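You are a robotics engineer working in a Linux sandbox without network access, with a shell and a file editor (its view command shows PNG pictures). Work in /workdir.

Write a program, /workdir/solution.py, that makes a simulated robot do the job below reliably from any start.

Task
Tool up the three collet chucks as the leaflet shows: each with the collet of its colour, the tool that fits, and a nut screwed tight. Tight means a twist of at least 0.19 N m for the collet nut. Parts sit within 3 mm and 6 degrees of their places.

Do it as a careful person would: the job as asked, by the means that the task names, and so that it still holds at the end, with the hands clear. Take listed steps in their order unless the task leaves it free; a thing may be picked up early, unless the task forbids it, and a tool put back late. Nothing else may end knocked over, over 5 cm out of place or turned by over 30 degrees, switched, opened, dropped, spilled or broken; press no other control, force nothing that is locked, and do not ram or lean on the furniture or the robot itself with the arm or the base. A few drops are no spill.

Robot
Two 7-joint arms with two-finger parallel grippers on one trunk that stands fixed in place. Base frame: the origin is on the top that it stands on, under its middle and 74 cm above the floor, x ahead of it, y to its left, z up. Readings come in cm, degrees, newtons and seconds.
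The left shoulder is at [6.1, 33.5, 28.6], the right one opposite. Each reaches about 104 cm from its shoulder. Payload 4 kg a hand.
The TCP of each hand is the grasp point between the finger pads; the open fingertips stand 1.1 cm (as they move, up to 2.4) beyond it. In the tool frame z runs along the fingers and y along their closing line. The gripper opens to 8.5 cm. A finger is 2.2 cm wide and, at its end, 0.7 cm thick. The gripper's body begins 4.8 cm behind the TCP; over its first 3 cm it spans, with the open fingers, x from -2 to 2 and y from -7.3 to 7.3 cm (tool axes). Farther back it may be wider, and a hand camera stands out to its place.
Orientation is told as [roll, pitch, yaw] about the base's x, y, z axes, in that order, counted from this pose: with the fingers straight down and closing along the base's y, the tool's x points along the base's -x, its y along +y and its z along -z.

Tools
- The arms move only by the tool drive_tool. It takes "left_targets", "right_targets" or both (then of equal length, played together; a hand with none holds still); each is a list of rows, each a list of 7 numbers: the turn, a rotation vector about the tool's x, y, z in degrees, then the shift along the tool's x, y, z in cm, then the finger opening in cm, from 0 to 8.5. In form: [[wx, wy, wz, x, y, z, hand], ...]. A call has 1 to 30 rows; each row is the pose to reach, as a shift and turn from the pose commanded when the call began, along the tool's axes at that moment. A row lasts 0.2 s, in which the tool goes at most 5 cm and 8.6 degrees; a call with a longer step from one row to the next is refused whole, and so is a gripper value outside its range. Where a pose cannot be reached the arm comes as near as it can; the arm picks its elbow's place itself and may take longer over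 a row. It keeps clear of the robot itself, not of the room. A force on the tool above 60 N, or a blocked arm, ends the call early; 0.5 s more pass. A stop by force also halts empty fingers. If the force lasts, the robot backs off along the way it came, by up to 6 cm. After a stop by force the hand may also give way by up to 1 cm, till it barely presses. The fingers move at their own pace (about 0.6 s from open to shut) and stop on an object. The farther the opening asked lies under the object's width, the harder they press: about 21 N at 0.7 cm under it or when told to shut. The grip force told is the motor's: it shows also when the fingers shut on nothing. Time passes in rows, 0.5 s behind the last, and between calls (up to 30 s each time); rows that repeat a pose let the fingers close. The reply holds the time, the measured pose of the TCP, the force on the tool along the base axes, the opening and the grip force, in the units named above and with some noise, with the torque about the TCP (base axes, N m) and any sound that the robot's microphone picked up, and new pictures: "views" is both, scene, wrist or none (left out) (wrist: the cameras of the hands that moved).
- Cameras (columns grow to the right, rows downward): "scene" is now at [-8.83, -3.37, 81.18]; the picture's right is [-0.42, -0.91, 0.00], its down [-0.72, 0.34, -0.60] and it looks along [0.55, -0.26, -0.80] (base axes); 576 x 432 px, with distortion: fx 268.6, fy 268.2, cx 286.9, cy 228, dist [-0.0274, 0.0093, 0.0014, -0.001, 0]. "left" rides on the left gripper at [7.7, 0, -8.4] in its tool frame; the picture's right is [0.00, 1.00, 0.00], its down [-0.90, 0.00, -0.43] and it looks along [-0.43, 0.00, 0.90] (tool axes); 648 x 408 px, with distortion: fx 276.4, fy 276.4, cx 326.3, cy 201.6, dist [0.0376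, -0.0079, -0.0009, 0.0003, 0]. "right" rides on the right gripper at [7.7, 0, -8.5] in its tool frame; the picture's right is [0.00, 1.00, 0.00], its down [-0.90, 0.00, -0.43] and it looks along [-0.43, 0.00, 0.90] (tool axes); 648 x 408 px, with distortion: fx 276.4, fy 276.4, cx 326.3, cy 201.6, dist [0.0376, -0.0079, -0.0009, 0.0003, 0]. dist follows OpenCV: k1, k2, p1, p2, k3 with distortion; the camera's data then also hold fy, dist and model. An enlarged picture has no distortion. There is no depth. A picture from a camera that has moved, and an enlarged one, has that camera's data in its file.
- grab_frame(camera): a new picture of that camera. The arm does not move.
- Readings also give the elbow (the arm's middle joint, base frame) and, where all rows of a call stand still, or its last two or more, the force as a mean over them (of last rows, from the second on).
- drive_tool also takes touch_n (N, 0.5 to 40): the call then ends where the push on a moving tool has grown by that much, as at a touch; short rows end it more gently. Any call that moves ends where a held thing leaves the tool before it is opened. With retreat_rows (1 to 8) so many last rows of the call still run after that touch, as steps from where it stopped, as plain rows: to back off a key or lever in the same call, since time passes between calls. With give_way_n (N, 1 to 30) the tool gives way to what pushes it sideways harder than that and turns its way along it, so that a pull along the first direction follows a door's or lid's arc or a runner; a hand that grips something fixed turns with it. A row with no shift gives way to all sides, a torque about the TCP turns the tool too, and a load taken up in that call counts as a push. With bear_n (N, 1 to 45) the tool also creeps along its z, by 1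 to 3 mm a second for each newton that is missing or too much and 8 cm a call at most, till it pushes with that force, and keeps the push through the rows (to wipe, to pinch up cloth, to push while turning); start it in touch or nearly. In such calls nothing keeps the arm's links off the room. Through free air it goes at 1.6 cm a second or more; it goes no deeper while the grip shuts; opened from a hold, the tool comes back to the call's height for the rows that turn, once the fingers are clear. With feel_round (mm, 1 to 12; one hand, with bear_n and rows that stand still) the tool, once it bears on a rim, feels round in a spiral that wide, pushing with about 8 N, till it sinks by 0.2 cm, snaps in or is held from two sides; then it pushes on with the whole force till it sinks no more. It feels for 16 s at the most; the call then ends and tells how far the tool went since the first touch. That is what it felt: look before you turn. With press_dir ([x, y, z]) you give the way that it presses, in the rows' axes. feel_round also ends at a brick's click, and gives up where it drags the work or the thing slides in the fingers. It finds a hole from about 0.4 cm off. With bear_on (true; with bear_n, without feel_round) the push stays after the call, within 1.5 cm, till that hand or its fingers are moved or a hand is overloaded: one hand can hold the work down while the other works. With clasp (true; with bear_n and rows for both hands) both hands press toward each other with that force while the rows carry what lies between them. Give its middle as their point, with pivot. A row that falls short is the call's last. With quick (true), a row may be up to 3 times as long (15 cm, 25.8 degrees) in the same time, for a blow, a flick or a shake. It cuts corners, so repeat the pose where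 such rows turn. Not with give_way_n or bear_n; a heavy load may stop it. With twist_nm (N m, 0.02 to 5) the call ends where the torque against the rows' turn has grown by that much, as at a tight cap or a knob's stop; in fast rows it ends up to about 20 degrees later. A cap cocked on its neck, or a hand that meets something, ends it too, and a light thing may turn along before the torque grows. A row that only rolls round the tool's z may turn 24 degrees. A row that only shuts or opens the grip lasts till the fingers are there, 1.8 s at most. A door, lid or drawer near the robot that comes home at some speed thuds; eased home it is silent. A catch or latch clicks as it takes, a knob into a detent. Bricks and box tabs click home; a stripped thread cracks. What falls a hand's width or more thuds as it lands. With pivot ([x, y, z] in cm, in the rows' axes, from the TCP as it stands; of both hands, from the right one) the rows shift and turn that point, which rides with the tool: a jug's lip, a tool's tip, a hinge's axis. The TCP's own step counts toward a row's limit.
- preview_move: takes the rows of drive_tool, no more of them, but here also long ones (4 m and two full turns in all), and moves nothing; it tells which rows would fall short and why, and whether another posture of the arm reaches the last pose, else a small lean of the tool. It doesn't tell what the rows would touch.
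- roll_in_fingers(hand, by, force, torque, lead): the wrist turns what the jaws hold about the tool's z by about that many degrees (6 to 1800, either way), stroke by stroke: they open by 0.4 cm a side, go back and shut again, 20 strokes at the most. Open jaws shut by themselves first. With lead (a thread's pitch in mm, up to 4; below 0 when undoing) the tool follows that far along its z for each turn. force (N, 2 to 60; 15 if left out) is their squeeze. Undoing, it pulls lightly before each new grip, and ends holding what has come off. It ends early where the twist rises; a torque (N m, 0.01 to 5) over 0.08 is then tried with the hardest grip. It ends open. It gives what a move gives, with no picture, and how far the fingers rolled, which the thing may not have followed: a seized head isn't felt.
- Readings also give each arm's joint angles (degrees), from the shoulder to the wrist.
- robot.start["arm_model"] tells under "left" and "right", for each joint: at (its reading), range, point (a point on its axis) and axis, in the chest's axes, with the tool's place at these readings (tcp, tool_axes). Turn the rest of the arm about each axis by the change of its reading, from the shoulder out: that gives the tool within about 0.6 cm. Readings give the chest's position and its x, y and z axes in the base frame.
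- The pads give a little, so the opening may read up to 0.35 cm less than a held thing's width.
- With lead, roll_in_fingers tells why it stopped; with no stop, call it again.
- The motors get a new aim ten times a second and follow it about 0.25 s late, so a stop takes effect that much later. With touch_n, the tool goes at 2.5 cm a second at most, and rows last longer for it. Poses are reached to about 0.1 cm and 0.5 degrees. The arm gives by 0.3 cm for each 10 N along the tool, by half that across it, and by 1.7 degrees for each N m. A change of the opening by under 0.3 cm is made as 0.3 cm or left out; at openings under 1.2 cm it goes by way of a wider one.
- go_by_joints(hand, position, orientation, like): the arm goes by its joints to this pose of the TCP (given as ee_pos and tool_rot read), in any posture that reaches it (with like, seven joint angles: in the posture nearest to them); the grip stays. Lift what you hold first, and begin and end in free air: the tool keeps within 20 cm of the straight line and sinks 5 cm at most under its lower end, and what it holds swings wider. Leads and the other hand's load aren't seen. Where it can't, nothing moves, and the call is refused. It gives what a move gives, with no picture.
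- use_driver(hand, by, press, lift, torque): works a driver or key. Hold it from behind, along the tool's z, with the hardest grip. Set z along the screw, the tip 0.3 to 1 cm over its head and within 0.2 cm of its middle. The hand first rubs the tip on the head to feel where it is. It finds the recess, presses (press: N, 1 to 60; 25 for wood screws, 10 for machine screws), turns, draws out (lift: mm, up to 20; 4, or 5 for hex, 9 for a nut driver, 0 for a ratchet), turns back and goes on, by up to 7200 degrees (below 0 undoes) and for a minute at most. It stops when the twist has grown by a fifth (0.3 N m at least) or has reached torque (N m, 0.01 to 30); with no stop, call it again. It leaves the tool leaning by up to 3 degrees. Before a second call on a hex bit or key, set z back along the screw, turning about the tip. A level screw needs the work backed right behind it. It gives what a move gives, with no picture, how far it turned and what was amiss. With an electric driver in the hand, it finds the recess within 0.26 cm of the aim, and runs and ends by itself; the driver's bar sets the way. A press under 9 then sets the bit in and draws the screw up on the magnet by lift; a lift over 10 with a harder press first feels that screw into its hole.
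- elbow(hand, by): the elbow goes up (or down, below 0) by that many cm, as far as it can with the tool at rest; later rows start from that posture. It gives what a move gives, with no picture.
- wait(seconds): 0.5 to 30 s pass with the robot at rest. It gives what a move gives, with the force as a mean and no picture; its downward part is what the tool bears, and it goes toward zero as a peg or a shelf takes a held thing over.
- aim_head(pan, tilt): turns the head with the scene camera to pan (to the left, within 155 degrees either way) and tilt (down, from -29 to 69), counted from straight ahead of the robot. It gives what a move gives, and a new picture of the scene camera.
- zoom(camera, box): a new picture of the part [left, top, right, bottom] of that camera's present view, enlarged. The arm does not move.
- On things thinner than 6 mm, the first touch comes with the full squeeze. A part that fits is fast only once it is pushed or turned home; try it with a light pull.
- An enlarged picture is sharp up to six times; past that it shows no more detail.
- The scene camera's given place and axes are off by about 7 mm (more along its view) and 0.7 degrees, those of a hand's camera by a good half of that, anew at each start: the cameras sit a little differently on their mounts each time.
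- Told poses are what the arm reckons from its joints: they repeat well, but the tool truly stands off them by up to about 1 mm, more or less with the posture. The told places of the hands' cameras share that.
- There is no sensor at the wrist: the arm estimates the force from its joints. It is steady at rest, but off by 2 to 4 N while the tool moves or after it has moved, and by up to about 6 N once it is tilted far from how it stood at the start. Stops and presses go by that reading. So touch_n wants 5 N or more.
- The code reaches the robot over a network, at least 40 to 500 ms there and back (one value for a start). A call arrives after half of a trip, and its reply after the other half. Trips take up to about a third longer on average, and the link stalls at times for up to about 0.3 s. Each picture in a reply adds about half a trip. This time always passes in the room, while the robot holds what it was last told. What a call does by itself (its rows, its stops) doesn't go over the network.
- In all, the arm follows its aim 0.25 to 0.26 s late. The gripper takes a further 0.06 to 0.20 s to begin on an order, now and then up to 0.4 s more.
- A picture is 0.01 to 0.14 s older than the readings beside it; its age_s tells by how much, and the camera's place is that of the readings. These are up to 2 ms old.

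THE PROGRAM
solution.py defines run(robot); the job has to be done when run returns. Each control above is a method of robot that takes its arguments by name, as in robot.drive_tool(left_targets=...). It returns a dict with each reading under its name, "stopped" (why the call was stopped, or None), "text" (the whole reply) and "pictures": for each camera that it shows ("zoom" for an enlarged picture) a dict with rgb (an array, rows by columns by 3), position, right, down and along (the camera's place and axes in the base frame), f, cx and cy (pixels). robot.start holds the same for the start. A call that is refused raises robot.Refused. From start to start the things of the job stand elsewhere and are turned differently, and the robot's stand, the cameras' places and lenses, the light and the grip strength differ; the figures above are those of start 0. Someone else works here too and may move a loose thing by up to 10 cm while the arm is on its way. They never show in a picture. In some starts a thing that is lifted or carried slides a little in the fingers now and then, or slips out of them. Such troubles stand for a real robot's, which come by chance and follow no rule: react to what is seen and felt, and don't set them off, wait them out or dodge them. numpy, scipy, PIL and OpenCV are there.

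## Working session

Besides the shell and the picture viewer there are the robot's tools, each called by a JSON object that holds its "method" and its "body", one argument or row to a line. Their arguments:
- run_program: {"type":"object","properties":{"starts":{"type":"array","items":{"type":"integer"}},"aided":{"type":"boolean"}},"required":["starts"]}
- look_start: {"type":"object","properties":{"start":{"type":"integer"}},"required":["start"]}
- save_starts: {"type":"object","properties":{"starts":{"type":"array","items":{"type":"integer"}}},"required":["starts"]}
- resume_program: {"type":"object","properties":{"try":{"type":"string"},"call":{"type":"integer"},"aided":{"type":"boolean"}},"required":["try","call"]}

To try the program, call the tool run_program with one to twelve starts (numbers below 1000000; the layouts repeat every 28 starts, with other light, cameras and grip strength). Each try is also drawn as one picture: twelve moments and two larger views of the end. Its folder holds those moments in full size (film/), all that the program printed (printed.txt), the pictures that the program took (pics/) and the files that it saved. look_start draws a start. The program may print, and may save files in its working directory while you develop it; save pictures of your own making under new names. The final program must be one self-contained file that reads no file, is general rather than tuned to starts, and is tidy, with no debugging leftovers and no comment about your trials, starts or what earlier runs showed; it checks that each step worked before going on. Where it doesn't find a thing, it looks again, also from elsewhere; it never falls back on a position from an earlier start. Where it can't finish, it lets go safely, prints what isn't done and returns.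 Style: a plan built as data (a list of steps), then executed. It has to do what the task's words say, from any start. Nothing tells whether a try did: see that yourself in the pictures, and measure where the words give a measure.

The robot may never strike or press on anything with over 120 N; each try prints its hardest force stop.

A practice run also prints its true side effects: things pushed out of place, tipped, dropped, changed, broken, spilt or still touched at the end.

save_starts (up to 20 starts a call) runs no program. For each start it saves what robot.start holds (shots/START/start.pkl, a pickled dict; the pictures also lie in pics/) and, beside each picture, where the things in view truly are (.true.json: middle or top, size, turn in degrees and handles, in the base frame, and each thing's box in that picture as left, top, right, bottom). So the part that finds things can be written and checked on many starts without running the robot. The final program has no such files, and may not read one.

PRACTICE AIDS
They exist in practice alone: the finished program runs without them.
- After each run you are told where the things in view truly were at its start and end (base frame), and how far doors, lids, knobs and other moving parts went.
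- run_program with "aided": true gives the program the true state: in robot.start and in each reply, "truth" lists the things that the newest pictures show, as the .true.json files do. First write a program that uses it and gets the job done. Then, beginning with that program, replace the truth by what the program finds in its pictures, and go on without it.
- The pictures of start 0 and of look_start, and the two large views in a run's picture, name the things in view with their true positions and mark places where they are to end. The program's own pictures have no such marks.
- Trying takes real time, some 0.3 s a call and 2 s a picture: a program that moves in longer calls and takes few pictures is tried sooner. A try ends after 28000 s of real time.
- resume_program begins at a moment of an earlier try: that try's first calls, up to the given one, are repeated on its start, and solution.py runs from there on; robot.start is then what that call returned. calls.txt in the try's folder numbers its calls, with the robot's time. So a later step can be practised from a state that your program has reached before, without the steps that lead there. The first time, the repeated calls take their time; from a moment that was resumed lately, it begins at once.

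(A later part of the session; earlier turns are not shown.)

```bash
cd /workdir; cat src/30_world.py src/40_arm.py
```

```text
# ------------------------------------------------------------------------ what is on the bench

@dataclass(eq=False)
class Part:
    kind: Kind
    pose: Pose

    @property
    def points(self):
        return self.pose.to_world(rings(*self.kind.profile, count=12))

    @property
    def middle(self):
        return self.pose.to_world([0, 0, self.kind.length / 2])


@dataclass(eq=False)
class Chuck:
    colour: str
    place: np.ndarray
    parts: list = field(default_factory=list)

    @property
    def top(self):
        return max([RIM_HEIGHT] + [part.points[:, 2].max() for part in self.parts])

    def at(self, z):
        return np.append(self.place[:2], z)


def within(pose, size, places, margin=0.0):
    return np.all(np.abs(pose.to_local(places)[..., :2]) <= size[:2] / 2 + margin, -1)


class World:
    """The bench and the things on it, as last seen."""

    def __init__(self):
        self.bench = self.bench_size = self.block = self.stand = self.leaflet = None
        self.chucks, self.loose = [], []
        self.doubt = 3.0  # how far what the head camera tells may be off

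    def map_fixtures(self, view):
        """Find the bench, the block, the tool stand and the leaflet in a picture of the whole bench."""
        xs, ys = np.arange(-30, 130, 1.5), np.arange(-90, 90, 1.5)
        places = grid(xs, ys, [0])
        pixels = view.project(places)
        green = ((view.sample("is bench", pixels) > 0.5) & view.shows(pixels)).reshape(len(xs), -1)
        green = ndimage.binary_opening(green, np.ones((3, 3)))
        labels = ndimage.label(green)[0]
        top = (green & (np.bincount(labels.ravel())[labels] > 150)).ravel()
        if not top.any():
            raise Trouble("the bench is not in view")
        middle, size, angle = cv2.minAreaRect(places[top, :2].astype(np.float32))
        self.bench, self.bench_size = upright(*middle, 0, angle * DEG), np.array(size)
        places = places[within(self.bench, self.bench_size, places, -2) & ndimage.binary_dilation(~green, iterations=2).ravel()]

        def matched(name, template, facing=None):
            score, pose = match_template(view, template, places, facing)
            if score < 0.55:
                raise Trouble(f"the {name} is not in view")
            return pose

        def refined(pose, points):
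            return fit(view, [Outline(points, "plain")], pose, [1, 1, 0, 0, 0, 0.05], Solids([BENCH_TOP]), 1.5)[0]

        block = matched("block", BLOCK_TEMPLATE)
        self.stand = refined(matched("tool stand", STAND_TEMPLATE), box_corners(STAND_SIZE))
        self.leaflet = refined(matched("leaflet", LEAFLET_TEMPLATE, block.place), LEAFLET_SHAPE)
        return block

    def place_block(self, block):
        self.block = block
        for chuck, place in zip(self.chucks, block.to_world(CHUCK_ROW)):
            chuck.place = place

    def wall(self):
        """A wall is taken to rise from that edge of the bench to which the leaflet turns its back."""
        sides = [(sign * self.bench.rot[:, i], self.bench_size[i] / 2) for i in (0, 1) for sign in (1, -1)]
        outward, half = max(sides, key=lambda side: side[0] @ self.leaflet.rot[:, 1] - side[1] / 100)
        return np.array([[*-outward, outward @ self.bench.place + half + 1.5 - self.doubt]])

    def hulls(self, without=(), cautious=False):
        """The hulls of all things but the ones named; cautious ones allow for the head camera's error."""
        doubt = self.doubt if cautious else 0.0
        things = [("bench", BENCH_TOP), ("wall", self.wall()),
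                  ("leaflet", hull(self.leaflet.to_world(LEAFLET_SHAPE), doubt)),
                  ("stand", hull(self.stand.to_world(box_corners(STAND_SIZE)))),
                  ("block", hull(self.block.to_world(box_corners(BLOCK_SIZE))))]
        things += [(chuck, hull(chuck.place + rings(*profile, count=12)))
                   for chuck in self.chucks for profile in (FLANGE_PROFILE, NOSE_PROFILE)]
        things += [(part, hull(part.points)) for part in self.loose + sum((c.parts for c in self.chucks), [])]
        return [planes for thing, planes in things if thing not in without]

    def surface(self, places):
        """The height of the top on which a thing at these places would rest."""
        return np.select([within(self.block, BLOCK_SIZE, places), within(self.stand, STAND_SIZE, places)],
                         [BLOCK_SIZE[2], STAND_SIZE[2]], 0.0)

    def cells(self, step, margin=0.0):
        """Places all over the bench, in rows."""
        x, y = (np.arange(-half, half, step) for half in self.bench_size / 2 + margin)
        places = self.bench.to_world(grid(x, y, [0]))
        places[:, 2] = self.surface(places)
        return places.reshape(len(x), len(y), 3)


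BENCH_TOP = np.array([[0.0, 0, 1, 0]])


def patches(view, kind, world, solids):
    """The middles of the patches of a kind's colour, at the height where it has that when it stands."""
    step = 0.3
    places = world.cells(step, margin=3)
    places[..., 2] = np.maximum(places[..., 2] + 1, kind.mark_height)
    pixels = view.project(places)
    marked = view.shows(pixels) & (view.pixels_per_cm(places) > 5) & (view.sample("is " + kind.mark, pixels) > 0.5)
    marked[marked] = ~solids.hide(view.pose.place, places[marked])
    labels = ndimage.label(marked, np.ones((3, 3)))[0]
    found = [places[box][labels[box] == number] for number, box in enumerate(ndimage.find_objects(labels), 1)]
    return [patch.mean(0) for patch in found if 0.3 < len(patch) * step ** 2 / kind.radius ** 2 < 25]


def resting_poses(view, kind, spot, world, fallen):
    """The ways in which a part may stand, or lie, if its mark is seen at that spot."""
    for yaw in np.arange(0, 360, 20 if fallen else 360) * DEG:
        rot = turn_about(UP, yaw) @ turn_about(LEFT, kind.lying * fallen)
        mark = kind.mark_height * rot[:, 2]
        for floor in (0, STAND_HOLE_FLOOR, STAND_SIZE[2], BLOCK_SIZE[2]):
            foot_height = floor - np.min(rings(*kind.profile, count=4) @ rot[2])
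            pose = Pose(view.at_height(spot, foot_height + mark[2]) - mark, rot)
            surface = world.surface(Part(kind, pose).middle)
            in_hole = (floor, surface) == (STAND_HOLE_FLOOR, STAND_SIZE[2]) and kind is not NUT and not fallen
            if in_hole or floor == surface and (fallen or kind not in TOOLS.values()):
                yield pose


def certainty(view, part, found, solids):
    """How sure it is that a fitted part is there: by its edges, and by its colour, which ends at them."""
    _, pixels, normals = trace(view, part.kind.outlines[0], part.pose, solids)
    scale = normals * view.pixels_per_cm(part.middle)
    inside, outside = (view.sample("is " + part.kind.mark, pixels + depth * scale) for depth in (-0.2, 0.35))
    colour = np.sum(inside - outside) / max(len(pixels), 25)
    return min(found[0], 2 * colour) * (0.7 + 0.3 * ramp(found[1], 0.1, 0.6))


def settle(view, kind, pose, solids, reach):
    """Fit a resting part that is within reach of that pose; returns how sure that is, and the part."""
    pose = slide(view, kind.outlines, pose, level_shifts(reach), solids)[1]
    pose, found = fit(view, kind.outlines, pose, [1, 1, 0, 0, 0, 0.2 * (slant(pose.axis) > 0.5)], solids)
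    return certainty(view, Part(kind, pose), found, solids), Part(kind, pose)


def recognise(view, kind, spot, world, solids, fallen):
    """How sure it is that a part of this kind stands, or lies, at that spot, and the part."""
    guesses = [slide(view, kind.outlines, pose, level_shifts(kind.radius, 0.2), solids)
               for pose in resting_poses(view, kind, spot, world, fallen)]
    guesses = sorted((guess for guess in guesses if guess[0] > 0.3), key=lambda guess: -guess[0])
    fitted = [settle(view, kind, pose, solids, 0.25) for _, pose in guesses[:3]]
    fitted = [(sure - 0.02 * rank, part) for rank, (sure, part) in enumerate(fitted)
              if solids.distances(part.pose.to_world([0, 0, kind.mark_height])).min() > 0.45 * kind.radius]
    return max(fitted, key=lambda guess: guess[0], default=(0.0, None))


# -------------------------------------------------------------------------------- the robot

def fingertip(opening):
    """How far the fingertips stand beyond the TCP."""
    return np.sqrt(5.7 ** 2 - (opening / 2 - 0.55) ** 2) - 3.26


def finger_spheres(opening):
    """Spheres (x, y, z, radius) in the tool frame that fill a finger: its pad and its links."""
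    tip, y = fingertip(opening), opening / 2
    pad = [(x, y + 0.35, tip - 0.33, 0.35) for x in (-0.8, 0, 0.8)]
    pad += [(x, y + 0.75, tip - back, 0.78) for back in (1.3, 2.4, 3.5) for x in (-0.4, 0.4)]
    links = [(x, y + 2.2, tip - 4.7, 1.0) for x in (-0.5, 0.5)]
    links += [(0, y + 1, tip - 5.2, 1.6), (0, y / 2 + 3.2, -5.2, 2.0), (0, 1.5, -6.9, 2.3), (0, 5.2, -8.3, 2.3)]
    return [np.array(group) * [1, side, 1, 1] for side in (1, -1) for group in (pad, links)]


WRIST_SPHERES = np.array([(0, 0, -11, 4.8), (8.3, 0, -9.7, 3.1), (-3.9, 0, -10.2, 3.1), (5, 2.3, -15.2, 4),
                          (5, -2.3, -15.2, 4), (0, 0, -16, 5.5), (0, 0, -21, 6), (0, 0, -26, 7.5)])
LINK_RADIUS = 7.5
LINK_SHARES = np.array([(1 - s, s, 0) for s in (0.4, 0.6, 0.8, 1)] + [(0, 1 - s, s) for s in (0.25, 0.5, 0.75, 1)])
MAST = [rings((5.1, 0), (5.1, 4.8), (3.6, 8.5), count=12), grid([-12, 7.6], [-2.7, 2.7], [8.2, 10.9]),
        np.vstack([rings((2.2, 10), count=8), rings((2.4, 70), count=8) - 12 * AHEAD])]
PARK = np.array([0, 0, 38, 0, 114]) * DEG


def placed(spheres, pose):
    return np.c_[pose.to_world(spheres[:, :3]), spheres[:, 3]]


def hand_spheres(opening, held=None):
    spheres = finger_spheres(opening) + [WRIST_SPHERES]
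    if held:
        ring = rings(*((r - 0.3, np.clip(z, 0.3, held.kind.length - 0.3)) for r, z in held.kind.profile), count=6)
        spheres.append(np.c_[held.pose.to_world(ring), np.full(len(ring), 0.3)])
    return np.vstack(spheres)


def euler_zyz(rot, flipped):
    angles = np.stack([np.arctan2(rot[..., 1, 2], rot[..., 0, 2]) + flipped * np.pi,
                       np.arccos(np.clip(rot[..., 2, 2], -1, 1)) * (1 - 2 * flipped),
                       np.arctan2(rot[..., 2, 1], -rot[..., 2, 0]) + flipped * np.pi], -1)
    return (angles + np.pi) % (2 * np.pi) - np.pi


class Chain:
    """An arm's kinematics, for many postures at once."""

    def __init__(self, start, side):
        model = start["arm_model"][side]
        link = Pose(np.array(start["chest position"], float), np.array(start["chest axes"], float).T)
        points, axes = [], []
        for angle, point, axis in zip(np.radians(model["at"]), np.array(model["point"]), unit(np.array(model["axis"]))):
            points.append(link.to_world(point))
            axes.append(link.rot @ axis)
            back = turn_about(axis, -angle)
            link = link.then(Pose(point - back @ point, back))
        self.points, self.axes = np.array(points), np.array(axes)
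        self.tool = link.then(Pose(np.array(model["tcp"]), Rotation.from_matrix(np.transpose(model["tool_axes"])).as_matrix()))
        self.shoulder = self.points[1]
        self.low, self.high = np.radians(model["range"]).T

    def forward(self, postures):
        """The tool's poses and the joints' points and axes."""
        link, points, axes = Pose(np.zeros(postures.shape[:-1] + (3,))), [], []
        for point, axis, angle in zip(self.points, self.axes, np.moveaxis(postures, -1, 0)):
            rot = turn_about(axis, angle)
            link = link.then(Pose(point - rot @ point, rot))
            points.append(link.place + link.rot @ point)
            axes.append(link.rot @ axis)
        return link.then(self.tool), np.stack(points, -2), np.stack(axes, -2)

    def follow(self, postures, goal, steps=5):
        """The nearest postures at which the tool is at the goal, and whether they are good."""
        for _ in range(steps):
            tool, points, axes = self.forward(postures)
            error = np.concatenate([goal.place - tool.place, 30 * turn_vector(goal.rot @ inverse(tool.rot))], -1)
            rates = np.concatenate([np.cross(axes, tool.place[..., None, :] - points), 30 * axes], -1)
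            step = apply(rates, np.linalg.solve(inverse(rates) @ rates + np.eye(6), error[..., None])[..., 0])
            postures = postures + step / np.maximum(1, np.abs(step).max(-1, keepdims=True) / 0.4)
        return postures, (norm(error) < 0.1) & (self.slack(postures) > 4 * DEG)

    def slack(self, postures):
        return np.minimum(postures - self.low, self.high - postures).min(-1)

    def postures_for(self, goal, swivel, shoulder_flipped, wrist_flipped):
        """Postures of a like arm without sideways offsets, with the elbow swung aside by swivel."""
        upper, fore, hand = norm(np.diff([*self.points[[1, 3, 5]], self.tool.place], axis=0))
        reach = goal.place - hand * goal.axis - self.shoulder
        span, along = norm(reach), unit(reach)
        bend = np.arccos(np.clip((span ** 2 - upper ** 2 - fore ** 2) / (2 * upper * fore), -1, 1))
        rise = np.arccos(np.clip((upper ** 2 + span ** 2 - fore ** 2) / (2 * upper * span), -1, 1))[..., None]
        out = apply(turn(along * swivel), unit(UP - along[..., 2:] * along))
        x, z = along * np.sin(rise) - out * np.cos(rise), along * np.cos(rise) + out * np.sin(rise)
        upper_arm = np.stack([x, np.cross(z, x), z], -1)
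        wrist = inverse(upper_arm @ turn_about(LEFT, bend)) @ goal.rot @ self.tool.rot.T
        angles = [euler_zyz(upper_arm, shoulder_flipped), bend[..., None], euler_zyz(wrist, wrist_flipped)]
        return np.concatenate(angles, -1) * np.sign(self.axes[:, 1] + self.axes[:, 2])

    def link_gaps(self, postures, spheres, solids):
        """The gaps between the arm's links and each solid, and last that between the hand and the arm."""
        tool, joints, _ = self.forward(postures)
        joints = joints[:, [1, 3, 5]]
        links = solids.distances(LINK_SHARES @ joints).min(1) - LINK_RADIUS
        column = self.shoulder * [[1, 1, share] for share in (0.1, 0.4, 0.7, 1)]
        inner = np.concatenate([LINK_SHARES[:3] @ joints, np.broadcast_to(column, (len(joints), 4, 3))], 1)
        centres = tool.place[:, None] + spheres[:, :3] @ inverse(tool.rot)
        own = norm(centres[:, :, None] - inner[:, None]).min(2) - spheres[:, 3] - 6.0
        return np.c_[links, own.min(1)]

    def gaps(self, postures, spheres, solids):
        hand = hand_gaps(self.forward(postures)[0], spheres, solids)
        return np.minimum(self.link_gaps(postures, spheres, solids), np.c_[hand, np.full(len(hand), np.inf)])


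def hand_gaps(tools, spheres, solids):
    """For each pose of the tool, the gap between the hand and each solid."""
    centres = tools.place[:, None] + spheres[:, :3] @ inverse(tools.rot)
    return np.min(solids.distances(centres) - spheres[:, 3:], 1)


class Rig:
    """The robot with its latest readings, its cameras and its arms."""

    def __init__(self, robot):
        self.robot, self.reading = robot, robot.start
        self.arms = [Arm(self, "right"), Arm(self, "left")]
        self.wide = dict(robot.start["pictures"])
        self.mounts = {arm.side: arm.pose.undone().then(told_pose(self.wide[arm.side])) for arm in self.arms}
        self.mast = []
        self.mount_errors = {name: np.zeros(6) for name in ("scene", "right", "left")}

    def call(self, control, **arguments):
        try:
            reply = getattr(self.robot, control)(**arguments)
        except self.robot.Refused as refusal:
            raise Trouble(f"{control} was refused: {refusal}") from refusal
        if "left_ee_pos" in reply:
            self.reading = reply
        return reply

    def aim_head(self, pan, tilt):
        self.wide["scene"] = self.call("aim_head", pan=pan, tilt=tilt)["pictures"]["scene"]
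        self.mast = [hull(upright(0, 0, 0, pan * DEG).to_world(piece)) for piece in MAST]
        return View(self.wide["scene"], self.mount_errors["scene"])

    def camera(self, name, hand=None):
        """A camera as it is now, or as it would be with its hand at that pose."""
        if name == "scene":
            told = told_pose(self.wide[name])
        else:
            told = (hand or next(arm.pose for arm in self.arms if arm.side == name)).then(self.mounts[name])
        return Camera(self.wide[name], told, self.mount_errors[name])

    def look(self, name):
        return View(self.call("grab_frame", camera=name)["pictures"][name], self.mount_errors[name])

    def zoom(self, name, points, margin):
        """An enlarged picture that shows these points and margin cm around them."""
        camera = self.camera(name)
        pixels = camera.project(points)
        half = np.max((np.ptp(pixels, axis=0) / 2 + margin * camera.pixels_per_cm(points.mean(0))) / camera.size)
        half = np.clip(half, 1 / 12, 1 / 2) * camera.size
        middle = np.clip((pixels.min(0) + pixels.max(0)) / 2, half, camera.size - half)
        return self.enlarge(name, [*(middle - half), *(middle + half)])

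    def enlarge(self, name, box):
        picture = self.call("zoom", camera=name, box=[int(round(edge)) for edge in box])["pictures"]["zoom"]
        return View(picture, self.mount_errors[name])


class Arm:
    def __init__(self, rig, side):
        self.rig, self.side = rig, side
        self.chain = Chain(rig.reading, side)
        self.opening = 8.5
        self.held = None  # a Part, with its pose in the tool frame
        self.parked = False
        # At home the upper arm is upright and the hand is high, at the bearing that it has at the start.
        self.home = np.array([heading(self.pose.place - self.chain.shoulder) * self.chain.axes[0, 2], *PARK, self.posture[6]])

    def read(self, name):
        return np.array(self.rig.reading[f"{self.side}_{name}"], float)

    @property
    def pose(self):
        return Pose(self.read("ee_pos"), Rotation.from_euler("xyz", self.read("tool_rot") * DEG).as_matrix() @ FINGERS_DOWN)

    @property
    def posture(self):
        return self.read("joint angles") * DEG

    @property
    def width(self):
        return float(np.clip(self.read("gripper_width"), 0, 8.5))

    @property
    def spheres(self):
        return hand_spheres(self.width, self.held)

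    def finger_hulls(self, tool):
        return [hull_of_spheres(placed(group, tool)) for group in finger_spheres(self.width)]

    def hulls(self, posture):
        tool, joints, _ = self.chain.forward(posture)
        links = np.c_[[self.chain.shoulder * [1, 1, 0], *joints[[1, 3, 5]]], [4.8, 4.8, 6, 6]]
        return ([hull_of_spheres(links[i:i + 2]) for i in range(3)]
                + [hull_of_spheres(placed(WRIST_SPHERES, tool))] + self.finger_hulls(tool))

    def drive(self, rows, **options):
        return self.rig.call("drive_tool", **{f"{self.side}_targets": np.asarray(rows, float).tolist()}, **options)

    def fingers(self, opening):
        self.opening = opening
        self.drive([[0] * 6 + [opening]])

    def rows_to(self, goal, step):
        change = self.pose.undone().then(goal)
        whole = np.concatenate([turn_vector(change.rot) / DEG, change.place])
        count = int(np.clip(1.5 * max(norm(whole[:3]) / 4, norm(whole[3:]) / step), 2, 28))
        share = np.append(np.arange(1, count + 1) / count, [1, 1])
        return np.c_[np.outer(share ** 2 * (3 - 2 * share), whole), np.full(count + 2, self.opening)]

    def glide(self, goal, touch=None, step=1.2):
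        """Go straight to a near pose, by at most step cm a row; tells whether nothing stopped the hand."""
        self.parked = False
        return not self.drive(self.rows_to(goal, step), **({"touch_n": touch} if touch else {}))["stopped"]

    def rise(self, height):
        return self.glide(self.pose.shifted(height * UP))

    def swing(self, posture):
        """Go by the joints to a posture, in stretches that keep near a straight line."""
        self.parked = False
        start = self.posture
        places = self.chain.forward(np.linspace(start, posture, 11))[0].place
        if (norm(places - np.linspace(places[0], places[-1], 11)).max() > 12
                or places[:, 2].min() < places[[0, -1], 2].min() - 2.5):
            self.swing((start + posture) / 2)
            return self.swing(posture)
        goal = self.chain.forward(posture)[0]
        reply = self.rig.call("go_by_joints", hand=self.side, position=goal.place.tolist(), like=(posture / DEG).tolist(),
                              orientation=Rotation.from_matrix(goal.rot @ FINGERS_DOWN).as_euler("xyz", True).tolist())
        if reply["stopped"] or norm(self.pose.place - goal.place) > 2:
            raise Trouble(f"the {self.side} arm was stopped on its way: {reply['stopped']}")


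# --------------------------------------------------------------------------------- planning

# A station is a pose at which the hand works, with the posture in which the arm waits above it.
Station = namedtuple("Station", "cost arm goal posture")

TOUCH_GAP = 0.12
TRAVEL_GAP = 3.0


def nearness(gaps):
    """A cost for coming near solids, which is endless where the gap is too small."""
    return np.where(gaps < TOUCH_GAP, np.inf, np.maximum(1 / (np.maximum(gaps, 0) + 0.6) - 0.15, 0)).sum(-1)


def descent_gaps(goals, rise, spheres, solids):
    heights = np.linspace(0, rise, int(rise / 1.5) + 1)
    return np.min([hand_gaps(goals.shifted(height * UP), spheres, solids) for height in heights], 0)


def stations(arm, goals, costs, rise, spheres, solids):
    """The best ways to come straight down by rise onto one of the goals, cheapest first."""
    chain = arm.chain
    hovers = goals.shifted(rise * UP)
    options = list(product(np.array([0, -20, 20, -40, 40, -65, 65]) * DEG, (0, 1), (0, 1)))
    postures = np.array([chain.postures_for(hovers, *option) for option in options])
    strain = (np.array([abs(swivel) + 0.5 * wrist_flipped for swivel, _, wrist_flipped in options])[:, None]
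              + 0.25 * np.abs(postures[..., :3:2]).sum(-1) + 0.12 * np.abs(postures - arm.posture).sum(-1)
              + 2 * ramp(chain.slack(postures), 25 * DEG, 0))
    strain[chain.slack(postures) < 2 * DEG] = np.inf
    index = np.flatnonzero(np.isfinite(strain.min(0) + costs))
    if not len(index):
        return []
    total = np.full(len(goals.place), np.inf)
    total[index] = costs[index] + nearness(descent_gaps(goals[index], rise, spheres, solids))
    total = total + strain
    option, index = np.unravel_index(np.argsort(total, None)[:min(150, np.isfinite(total).sum())], total.shape)
    if not len(index):
        return []
    above, good_above = chain.follow(postures[option, index], hovers[index])
    below, good_below = chain.follow(above, goals[index])
    gaps = np.minimum(chain.link_gaps(above, spheres, solids), chain.link_gaps(below, spheres, solids))
    total = np.where(good_above & good_below, total[option, index] + 3 * nearness(gaps), np.inf)
    return [Station(total[i], arm, goals[index[i]], above[i]) for i in np.argsort(total)[:6] if np.isfinite(total[i])]


def route(arm, goal, solids):
    """Postures between which straight lines in joint space lead clear of everything to the goal."""
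    chain, start, spheres = arm.chain, arm.posture, arm.spheres
    least = np.minimum(chain.gaps(np.array([start, goal]), spheres, solids).min(0) - 0.3, TRAVEL_GAP)
    least = np.where(least > 0, np.maximum(0.8 * least, least - 0.5), least)

    def clear(a, b):
        count = int(np.abs(b - a) @ [80, 90, 60, 60, 35, 35, 12] / 3) + 3
        way = np.linspace(a, b, count)
        return all(np.all(chain.gaps(part, spheres, solids) >= least) for part in (way[count // 12::count // 6 + 1], way))

    def lifted(posture):
        tool = chain.forward(posture)[0]
        inward = unit((chain.shoulder - tool.place) * [1, 1, 0])
        shifts = np.array([up * UP + back * inward for up, back in ((5, 0), (11, 0), (8, 8), (20, 4), (30, 12))])
        postures, good = chain.follow(np.tile(posture, (len(shifts), 1)), Pose(tool.place + shifts, tool.rot), 8)
        return list(postures[good])

    random = np.random.default_rng(0)
    nodes = [start, goal] + lifted(start) + lifted(goal)
    nodes += [np.array([end[0], *PARK, end[6]]) for end in (start, goal, (start + goal) / 2)]
    for _ in range(4):
        postures = np.array(nodes)
        postures = postures[np.all(chain.gaps(postures, spheres, solids) >= least, 1) & (chain.slack(postures) > 0)]
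        lengths = np.abs(postures[:, None] - postures) @ [1, 1, 1, 1, 0.5, 0.5, 0.3] + 0.3
        checked = set()
        for _ in range(120):
            before = dijkstra(lengths, indices=0, return_predecessors=True)[1]
            if before[1] < 0:
                break
            path = [1]
            while path[0]:
                path.insert(0, before[path[0]])
            blocked = next((edge for edge in zip(path, path[1:])
                            if edge not in checked and not clear(*postures[list(edge)])), None)
            if blocked is None:
                return postures[path[1:]]
            checked.update(zip(path[:path.index(blocked[0])], path[1:]))
            lengths[blocked] = lengths[blocked[::-1]] = np.inf
        nodes += list(postures[random.integers(len(postures), size=25)] + random.normal(0, 0.35, (25, 7)))
    raise Trouble(f"no clear way for the {arm.side} arm")
```

```bash
cd /workdir; sed -n 1,260p src/50_job.py
```

```text
# ---------------------------------------------------------------------------------- the job

YAWS = np.arange(0, 360, 15) * DEG
HOVER = 7.0        # from this far above its grasp the hand looks at a part
PLAY = 1.6         # how much wider than a part the fingers open
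TOUCH_N = 8.0
TIGHTEN_NM = 0.3
SURE = 0.55
KINDS = [*COLLETS.values(), *TOOLS.values(), NUT]


def cheapest(options):
    return sorted(options, key=lambda station: station.cost)


def lowest_fingertip(tools, width):
    """The height of the lowest corner of the fingertips for each pose of the tool."""
    corners = grid([-1.1, 1.1], [-width / 2 - 0.7, width / 2 + 0.7], [fingertip(width)])
    return tools.place[..., 2] + np.min(tools.rot[..., 2, :] @ corners.T, -1)


def grasps(part, tilt, floor):
    """Poses of the hand round a part, tilted that much from the part's axis, with their costs."""
    kind, axis = part.kind, part.pose.axis
    rot = turn_about(UP, heading(axis)) @ turn_about(LEFT, slant(axis)) @ hand_rotation(YAWS, tilt)
    rot = rot[(np.abs(rot[:, 2, 1]) < 0.2) & (rot[:, 2, 2] < -0.3)]
    reach = kind.bite - fingertip(kind.grip_width)
    tools = Pose(part.pose.to_world([0, 0, kind.grip_height]) + reach * rot[..., 2], rot)
    lift = np.maximum(floor + 0.3 - lowest_fingertip(tools, kind.grip_width), 0)
    return tools.shifted(lift[:, None] * UP), 2 * slant(-tools.axis) ** 2 + 3 * lift


class Job:
    def __init__(self, robot):
        self.rig, self.world = Rig(robot), World()
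        self.arms = self.rig.arms
        self.overview = None
        self.sightings = []  # (camera's name, its view, chuck's number, pixel)

    def chuck(self, colour):
        return next(chuck for chuck in self.world.chucks if chuck.colour == colour)

    # ------------------------------------------------------------------------- moving about

    def obstacles(self, arm, without=()):
        """What an arm has to keep clear of. One arm works at a time; the other waits at home."""
        other = next(other for other in self.arms if other is not arm)
        return Solids(self.world.hulls(without, cautious=True) + self.rig.mast + other.hulls(other.home))

    def hiders(self, camera, without=()):
        """What may stand in a camera's way."""
        robot = [arm.finger_hulls(arm.pose) if arm.side == camera else arm.hulls(arm.posture) for arm in self.arms]
        return Solids(self.world.hulls(without) + self.rig.mast + sum(robot, []))

    def go(self, arm, posture):
        for stop in route(arm, posture, self.obstacles(arm)):
            arm.swing(stop)

    def park(self, but=None):
        for arm in self.arms:
            if arm is not but and not arm.parked:
                self.go(arm, np.append(arm.home[:6], arm.posture[6]))
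                arm.parked = True

    def travel(self, options, opening=None):
        """Take an arm to the first of these stations that it can get to."""
        trouble = Trouble("no arm reaches there")
        for station in options[:6]:
            arm, held = station.arm, station.arm.held
            self.park(but=arm)
            if opening and abs(opening - arm.opening) > 0.3:
                arm.fingers(opening)
            try:
                self.go(arm, station.posture)
                return station
            except Trouble as latest:
                trouble = latest
                if held:
                    self.check_grip(arm)
        raise trouble

    def viewpoints(self, arm, target, distance, tilts):
        """Poses of the hand in which its camera looks straight at the target, with their costs."""
        yaw, tilt = grid(YAWS, np.array(tilts) * DEG).T
        rot, mount = hand_rotation(yaw, tilt), self.rig.mounts[arm.side]
        return Pose(target - apply(rot, mount.place + distance * mount.axis), rot), tilt ** 2

    # ------------------------------------------------------------------- getting to know the bench

    def map_bench(self):
        """Lift both arms out of the head's view and find the fixtures and the chucks' colours."""
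        for arm in self.arms:
            if not arm.parked:
                arm.swing(arm.home)
                arm.parked = True
        trouble = None
        for pan, tilt in ((0, 60), (-20, 55), (20, 55)):
            self.overview = self.rig.aim_head(pan, tilt)
            try:
                block = self.world.map_fixtures(self.overview)
                self.world.chucks = [Chuck("", place) for place in block.to_world(CHUCK_ROW)]
                self.world.place_block(block)
                view = self.rig.zoom("scene", block.to_world(CHUCK_ROW), 6)
                self.sightings.clear()
                if self.sight_chucks("scene", view, 1.5) < 2:
                    raise Trouble("the chucks are not in view")
                self.adjust()
                return self.read_bands(view)
            except Trouble as latest:
                trouble = latest
        raise trouble

    def read_bands(self, view):
        view.correct(self.rig.mount_errors["scene"])

        def band(chuck, colour):
            points = chuck.place + BAND
            near = np.argsort(norm(points - view.pose.place))[:len(points) // 3]
            return view.sample("is " + colour, view.project(points[near])).mean()

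        order = max(permutations(COLLETS), key=lambda order: sum(map(band, self.world.chucks, order)))
        if sorted(map(band, self.world.chucks, order))[1] < 0.2:
            raise Trouble("the colours of the chucks can't be told")
        for chuck, colour in zip(self.world.chucks, order):
            chuck.colour = colour

    def find_chuck(self, camera, view, chuck, reach):
        """Where a picture shows a chuck's flange, or None."""
        solids = self.hiders(camera, without=(chuck, "block", "bench"))
        pose = slide(view, FLANGE, Pose(chuck.place), level_shifts(reach, 0.2), solids)[1]
        pose = slide(view, FLANGE, pose, level_shifts(0.5, 0.1), solids)[1]
        pose, found = fit(view, FLANGE, pose, [1, 1, 0, 0, 0, 0], solids)
        return pose.place if found[0] > 0.6 else None

    def sight_chucks(self, camera, view, reach):
        places = [self.find_chuck(camera, view, chuck, reach) for chuck in self.world.chucks]
        seen = [(camera, view, number, view.project(place)) for number, place in enumerate(places) if place is not None]
        self.sightings += seen
        return len(seen)

    def adjust(self):
        """Find the block's pose and the errors of the cameras' mounts that fit all sightings best."""
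        errors, block = self.rig.mount_errors, self.world.block
        spread = np.array([[0.7, 0.7, 1.0] + [0.7 * DEG] * 3] + [[0.4] * 3 + [0.4 * DEG] * 3] * 2)

        def misfit(x):
            errors.update(zip(errors, x[3:].reshape(3, 6) * spread))
            self.world.place_block(block.then(upright(x[0], x[1], 0, x[2] / 10)))
            rest = [x[3:]]
            for camera, view, number, pixel in self.sightings:
                view.correct(errors[camera])
                place = self.world.chucks[number].place
                off = (view.project(place) - pixel) / view.pixels_per_cm(place) / 0.04
                rest.append(off / (1 + off @ off / 9) ** 0.25)
            return np.concatenate(rest)

        misfit(least_squares(misfit, np.append([0, 0, 0], list(errors.values()) / spread)).x)

    def calibrate(self, side):
        """Look at the chucks from several sides, to learn how the hand's camera sits on its mount."""
        arm = next(arm for arm in self.arms if arm.side == side)
        goals, costs = self.viewpoints(arm, self.world.block.to_world(CHUCK_ROW[1]), 24, (-30, -15, 0, 10))
        good = 0
        for _ in range(4):
            options = stations(arm, goals, costs, 0, hand_spheres(8.5), self.obstacles(arm))
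            options = [station for station in options if station.cost < (3.5 if good > 2 else 7)]
            if options:
                taken = self.travel(options, 8.5).goal
                costs = np.where(goals.rot[:, :, 1] @ taken.rot[:, 1] > np.cos(70 * DEG), np.inf, costs)
                good += self.sight_chucks(side, self.rig.look(side), self.world.doubt + 0.7) > 1
                self.adjust()
        if good < 2:
            raise Trouble(f"the {side} camera could not be calibrated")
        self.overview.correct(self.rig.mount_errors["scene"])
        self.world.map_fixtures(self.overview)
        self.world.doubt = 0.8

    # ------------------------------------------------------------------------ finding the parts

    def missing(self):
        """The kinds of which fewer parts are known than the chucks take."""
        known = self.world.loose + [part for chuck in self.world.chucks for part in chuck.parts]
        known = [part.kind for part in known + [arm.held for arm in self.arms if arm.held]]
        return [kind for kind in KINDS if known.count(kind) < (len(self.world.chucks) if kind is NUT else 1)]

    def scan(self, camera, views):
        """Take note of the missing parts that show in these pictures; doubtful ones are enlarged first."""
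        for fallen in (False, True):
            solids = self.hiders(camera)
            found = [recognise(view, kind, spot, self.world, solids, fallen)
                     for view, kind in product(views, self.missing())
                     for spot in patches(view, kind, self.world, solids)]
            for sure, part in sorted(found, key=lambda guess: -guess[0])[:20]:
                if sure < 0.35 or part.kind not in self.missing():
                    continue
                solids, mark = self.hiders(camera), part.pose.to_world([0, 0, part.kind.mark_height])
                if solids.hide(views[0].pose.place, mark) and solids.distances(mark).min() < 0.5:
                    continue
                if sure < 0.8 or fallen:
                    view = self.rig.zoom(camera, part.points, 2)
                    sure, part = recognise(view, part.kind, mark, self.world, solids, fallen)
                if sure > SURE + 0.1 * fallen:
                    self.world.loose.append(part)

    def in_sight(self, camera, solids, cells):
        pixels = camera.project(cells)
        return camera.shows(pixels, 8) & (camera.pixels_per_cm(cells) > 1.8) & ~solids.hide(camera.pose.place, cells)

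    def survey(self):
        """Find all loose parts anew: with the head's camera, then with the hands' where that can't see."""
        self.park()
        self.world.loose = []
        head, cells = self.rig.camera("scene"), self.world.cells(2.5, margin=-2).reshape(-1, 3) + UP
        pixels, size = head.project(cells), head.size * 0.3
        low, high = np.maximum(pixels.min(0) - 8, 0), np.minimum(pixels.max(0) + 8, head.size)
        corners = grid(*(np.linspace(a, b - s, int(np.ceil((b - a - s) / (0.82 * s))) + 1)
                         for a, b, s in zip(low, high, size)))
        self.scan("scene", [self.rig.enlarge("scene", [*corner, *(corner + size)]) for corner in corners
                            if np.all((pixels > corner) & (pixels < corner + size), 1).any()])
        if self.missing():
            solids = self.hiders("scene")
            seen = np.all([self.in_sight(head, solids, cells + shift) for shift in rings((2, 0), count=4)], 0)
            free = solids.distances(cells)[:, 1:].min(1) > 1
            self.search(cells[free], np.where(seen[free], 0.01, 1.0))

    def search(self, cells, chances):
        """Look with the hands' cameras at the likeliest cells, till nothing is missing."""
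        chances = chances / (1 + (norm(cells - self.world.block.place) / 35) ** 4)
        for _ in range(16):
            if not self.missing():
                return
            target = cells[np.argmax((norm(cells[:, None] - cells) < 8) @ chances * (chances > 0))]
            options = []
            for arm, distance in product(self.arms, (28, 40)):
                goals, costs = self.viewpoints(arm, target, distance, (-50, -25, 0, 20))
                solids = Solids(self.world.hulls() + self.rig.mast + [other.hulls(other.home)[0] for other in self.arms])
                near = norm(cells - target) < 16
                gain = np.array([chances[near] @ self.in_sight(self.rig.camera(arm.side, goals[i]), solids, cells[near])
                                 for i in range(len(costs))]) / chances[near].sum()
                costs = np.where(gain > 0.1, costs + 6 * (1 - gain), np.inf)
                options += stations(arm, goals, costs, 0, hand_spheres(8.5), self.obstacles(arm))
            if options:
                side = self.travel(cheapest(options), 8.5).arm.side
                view = self.rig.look(side)
                self.scan(side, [view])
                chances[self.in_sight(view, self.hiders(side), cells) & (view.pixels_per_cm(cells) > 6)] *= 0.003
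            chances[norm(cells - target) < (4 if options else 9)] *= 0.003

    # --------------------------------------------------------------------------- taking a part

    def floor_under(self, part):
        """What the fingertips have to stay above when they take this part."""
        if any(norm((part.middle - chuck.place)[:2]) < 1.5 for chuck in self.world.chucks):
            return part.kind.floor
        return max(part.points[:, 2].min(), self.world.surface(part.middle))

    def placings(self, arm, held, chuck, solids):
        """Stations from which the held part goes straight down into the chuck, as far as the fingers allow."""
        kind = held.kind
        height = NUT_START if kind is NUT else kind.seat
```

```bash
cd /workdir; sed -n 261,480p src/50_job.py; cat src/60_plan.py
```

```text
        goals = Pose(chuck.at(height + 0.05), turn_about(UP, YAWS)).then(held.pose.undone())
        short = max(kind.floor + 0.25 - lowest_fingertip(goals, kind.grip_width).min(), 0)
        rise = chuck.top + 2.5 - height - short
        return stations(arm, goals.shifted(short * UP), np.full(len(YAWS), 2 * short), rise,
                        hand_spheres(kind.grip_width + PLAY), solids)

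    def plan_take(self, parts, chuck):
        """One of the parts and the stations for taking it, such that the same grasp serves at the chuck."""
        best, solids = (np.inf, None, []), {arm: self.obstacles(arm) for arm in self.arms}
        for tilt in np.array([0, -7, 7, -14, 14, -22, 22, -30, 30, -38, 38, -45, 45, -52, -58, -66, -75]) * DEG:
            for part, arm in product(parts, self.arms):
                extra = 2.5 * abs(tilt) + 0.4 * arm.parked
                goals, costs = grasps(part, tilt, self.floor_under(part))
                if not len(costs) or extra + costs.min() + 1.5 > best[0]:
                    continue
                takes = stations(arm, goals, costs, HOVER, hand_spheres(part.kind.grip_width + PLAY), solids[arm])
                if takes and extra + takes[0].cost < best[0]:
                    held = Part(part.kind, takes[0].goal.undone().then(part.pose))
                    puts = self.placings(arm, held, chuck, solids[arm])
                    if puts and extra + takes[0].cost + puts[0].cost < best[0]:
                        best = extra + takes[0].cost + puts[0].cost, part, takes
        if not best[2]:
            raise Trouble(f"the {parts[0].kind.name} is out of reach")
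        return best[1:]

    def look_again(self, arm, part, reach):
        """Measure a loose part from close by. If it isn't there, it is forgotten and sought around."""
        view = self.rig.zoom(arm.side, part.points, reach + 0.5)
        solids = self.hiders(arm.side, without=[part])
        sure, seen = settle(view, part.kind, part.pose, solids, reach)
        if sure < 0.85 and reach > 1:
            mark = seen.pose.to_world([0, 0, part.kind.mark_height])
            other = recognise(view, part.kind, mark, self.world, solids, slant(part.pose.axis) > 0.5)
            sure, seen = max((sure + 0.03, seen), other, key=lambda guess: guess[0])
        if sure > SURE - 0.1:
            part.pose = seen.pose
            return True
        self.world.loose.remove(part)
        self.scan(arm.side, [self.rig.look(arm.side)])
        return False

    def take(self, kind, chuck):
        """Pick up a loose part of this kind; returns the arm that holds it."""
        for _ in range(6):
            if not any(part.kind is kind for part in self.world.loose):
                self.survey()
            parts = [part for part in self.world.loose if part.kind is kind]
            if not parts:
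                raise Trouble(f"no {kind.name} was found")
            part, options = self.plan_take(parts, chuck)
            station = self.travel(options, kind.grip_width + PLAY)
            arm, planned = station.arm, part.pose
            grasp = planned.undone().then(station.goal)
            if not self.look_again(arm, part, 1.6):
                continue
            goal = part.pose.then(grasp)
            if (norm(goal.place - station.goal.place) > 1.2
                    or descent_gaps(goal[None], HOVER, arm.spheres, self.obstacles(arm)).min() < TOUCH_GAP / 2):
                continue
            arm.glide(goal.shifted(HOVER * UP))
            if arm.glide(goal, TOUCH_N, step=0.5) and self.look_again(arm, part, 0.6):
                if norm(part.pose.then(grasp).place - arm.pose.place) > 0.1:
                    arm.glide(part.pose.then(grasp), TOUCH_N, step=0.2)
                if self.grip(arm, part):
                    arm.glide(arm.pose.shifted(HOVER * UP), step=0.8)
                    self.check_grip(arm)
                    return arm
            arm.rise(HOVER)
        raise Trouble(f"the {kind.name} could not be taken")

    def grip(self, arm, part):
        kind = part.kind
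        arm.fingers(0)
        if abs(arm.width - kind.grip_width + 0.1) > 0.4:
            arm.fingers(kind.grip_width + PLAY)
            return False
        pose = arm.pose.undone().then(part.pose)
        arm.held = Part(kind, pose.shifted(-pose.to_world([0, 0, kind.grip_height]) * LEFT))
        self.world.loose.remove(part)
        return True

    def check_grip(self, arm):
        kind = arm.held.kind
        if arm.width < 0.45 * kind.grip_width:
            arm.held = None
            raise Trouble(f"the {kind.name} slipped out of the fingers")

    # ---------------------------------------------------------------------- putting it in a chuck

    def measure_held(self, arm, view, chuck):
        """Measure how the part sits in the fingers, where it may have slid or swung."""
        kind, hand = arm.held.kind, arm.pose
        solids = Solids(self.world.hulls())
        pose = hand.then(arm.held.pose)
        pose, found = fit(view, kind.outlines, pose, [0.1, 0.1, 0.03, 0.01, 0.01, 0], solids, axes=hand.rot)
        arm.held = Part(kind, hand.undone().then(pose))

    def align(self, arm, chuck, height):
        """Bring the held part upright onto the chuck's axis, with its foot at that height."""
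        for _ in range(6):
            self.check_grip(arm)
            part = Part(arm.held.kind, arm.pose.then(arm.held.pose))
            view = self.rig.zoom(arm.side, np.vstack([part.points, chuck.place + FLANGE[0].points]), 0.6)
            self.measure_held(arm, view, chuck)
            pose = arm.pose.then(arm.held.pose)
            self.world.loose.append(Part(part.kind, pose))
            place = self.find_chuck(arm.side, view, chuck, 0.6)
            self.world.loose.pop()
            if place is None:
                raise Trouble(f"the {chuck.colour} chuck is not in view")
            wanted = Pose(np.append(place[:2], height), turn_between(pose.axis, UP) @ pose.rot)
            off = wanted.place - pose.place
            if norm(off[:2]) < 0.035 and abs(off[2]) < 0.3 and slant(pose.axis) < 0.7 * DEG:
                return
            arm.glide(wanted.then(arm.held.pose.undone()), step=0.4)

    def insert(self, arm, chuck):
        kind = arm.held.kind
        self.travel(self.placings(arm, arm.held, chuck, self.obstacles(arm)))
        for _ in range(4):
            self.align(arm, chuck, chuck.top + 0.6)
            foot = arm.pose.then(arm.held.pose).place[2]
            depth = min(foot - (NUT_START if kind is NUT else kind.seat) - 0.05,
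                        lowest_fingertip(arm.pose, kind.grip_width) - kind.floor - 0.2)
            goal = arm.pose.shifted(-depth * UP)
            arm.glide(goal, TOUCH_N, step=0.2)
            self.check_grip(arm)
            if arm.pose.place[2] - goal.place[2] < (0.25 if kind is NUT else 0.4 * depth):
                arm.held = None
                arm.fingers(kind.grip_width + PLAY)
                arm.rise(HOVER - 2)
                return
            arm.glide(goal.shifted(depth * UP), step=0.5)
        raise Trouble(f"the {kind.name} does not go into the {chuck.colour} chuck")

    def inspect(self, arm, chuck, kind):
        """The part of that kind as the hand's camera sees it on the chuck's axis, or None."""
        known = [part for part in chuck.parts if part.kind is kind]
        view = self.rig.zoom(arm.side, np.array([chuck.at(BLOCK_SIZE[2]), chuck.at(kind.seat + kind.length + 1)]), 3)
        place = self.find_chuck(arm.side, view, chuck, 0.6)
        place = chuck.place if place is None else place
        solids = self.hiders(arm.side, without=known)
        guesses = [slide(view, kind.outlines, upright(*place[:2], kind.seat + high), np.outer([-0.1, 0, 0.1], UP), solids)
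                   for high in np.arange(-0.3, 3, 0.3)]
        pose = max(guesses, key=lambda guess: guess[0])[1]
        pose, found = fit(view, kind.outlines, pose, [0.02, 0.02, 1, 0.01, 0.01, 0], solids)
        return Part(kind, pose) if found[0] > 0.45 else None

    def put(self, colour, kind):
        """Put a part into the chuck of that colour and see that it sits there."""
        chuck = self.chuck(colour)
        arm = self.take(kind, chuck)
        self.insert(arm, chuck)
        part = self.inspect(arm, chuck, kind)
        if part is None:
            raise Trouble(f"the {kind.name} did not stay in the {colour} chuck")
        high = part.pose.place[2] - (NUT_START if kind is NUT else kind.seat)
        if high > 0.25:
            self.world.loose.append(part)
            raise Trouble(f"the {kind.name} sits {high:.1f} cm high in the {colour} chuck")
        chuck.parts.append(part)

    # ------------------------------------------------------------------------------- screwing

    def screwings(self, arm, chuck):
        """Stations over a nut, dearer where the elbow's swing with the strokes brings it near something."""
        nut, solids, spheres = chuck.parts[-1], self.obstacles(arm), hand_spheres(NUT.grip_width + PLAY)
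        goals, costs = grasps(Part(NUT, Pose(chuck.at(nut.pose.place[2]))), 0, NUT.floor)
        for station in stations(arm, goals, costs, HOVER, spheres, solids):
            postures, gaps = np.tile(station.posture, (2, 1)), []
            for angle in np.arange(0, 100, 10) * DEG:
                rolled = station.goal.then(Pose(np.zeros((2, 3)), turn_about(UP, [angle, -angle])))
                postures = arm.chain.follow(postures, rolled)[0]
                gaps.append(arm.chain.link_gaps(postures, spheres, solids).min(0))
            yield station._replace(cost=station.cost + 0.3 * np.sum(np.maximum(10 - np.min(gaps, 0), 0))
                                   + abs(station.posture[6]))

    def screw(self, colour):
        """Screw the nut down till the twist is reached, and see that it is down."""
        chuck = self.chuck(colour)
        options = cheapest(station for arm in self.arms for station in self.screwings(arm, chuck))
        station = self.travel(options, NUT.grip_width + PLAY)
        arm = station.arm
        place = self.find_chuck(arm.side, self.rig.zoom(arm.side, chuck.place + FLANGE[0].points, 1.5), chuck, 0.6)
        goal = station.goal if place is None else station.goal.shifted(place - chuck.place)
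        arm.glide(goal.shifted(HOVER * UP))
        if not arm.glide(goal, TOUCH_N, step=0.5):
            arm.rise(HOVER)
            raise Trouble(f"the fingers met something over the {colour} chuck")
        arm.glide(goal)
        for _ in range(4):
            reply = self.rig.call("roll_in_fingers", hand=arm.side, by=1800, force=20, torque=TIGHTEN_NM, lead=THREAD_LEAD_MM)
            if reply["stopped"]:
                break
        arm.fingers(NUT.grip_width + PLAY)
        arm.rise(HOVER - 2)
        nut = self.inspect(arm, chuck, NUT)
        if "twist" not in str(reply["stopped"]) or nut is None or nut.pose.place[2] > NUT.seat + 0.25:
            raise Trouble(f"the nut of the {colour} chuck did not screw down")
        chuck.parts[-1] = nut

    # ------------------------------------------------------------------------------- recovering

    def recover(self):
        for arm in self.arms:
            if arm.held:
                arm.held = None
                arm.fingers(6)

    def finish(self):
        self.park()


# --------------------------------------------------------------------------------- the plan

# A step belongs to the chuck of its colour, or to the whole job; it needs the earlier steps of both.
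Step = namedtuple("Step", "text colour action arguments")

PLAN = [
    Step("map the bench", None, Job.map_bench, ()),
    *(Step(f"calibrate the {side} camera", None, Job.calibrate, (side,)) for side in ("left", "right")),
    Step("find the parts", None, Job.survey, ()),
    *(Step(f"put the {kinds[colour].name} into the {colour} chuck", colour, Job.put, (colour, kinds[colour]))
      for kinds in (COLLETS, TOOLS) for colour in COLLETS),
    *(step for colour in COLLETS for step in (
        Step(f"set a nut on the {colour} chuck", colour, Job.put, (colour, NUT)),
        Step(f"screw the nut of the {colour} chuck tight", colour, Job.screw, (colour,)))),
    Step("take the hands away", None, Job.finish, ()),
]
TRIES = 4


def carry_out(job, step):
    for _ in range(TRIES):
        try:
            step.action(job, *step.arguments)
            return True
        except Trouble as trouble:
            print(f"{step.text}: {trouble}")
            job.recover()
    return False


def run(robot):
    job, undone = Job(robot), []
    for step in PLAN:
        blocked = any(earlier.colour in (None, step.colour) for earlier in undone)
        if blocked or not carry_out(job, step):
            undone.append(step)
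    print("Not done: " + "; ".join(step.text for step in undone) if undone else "All three chucks are tooled up.")
```

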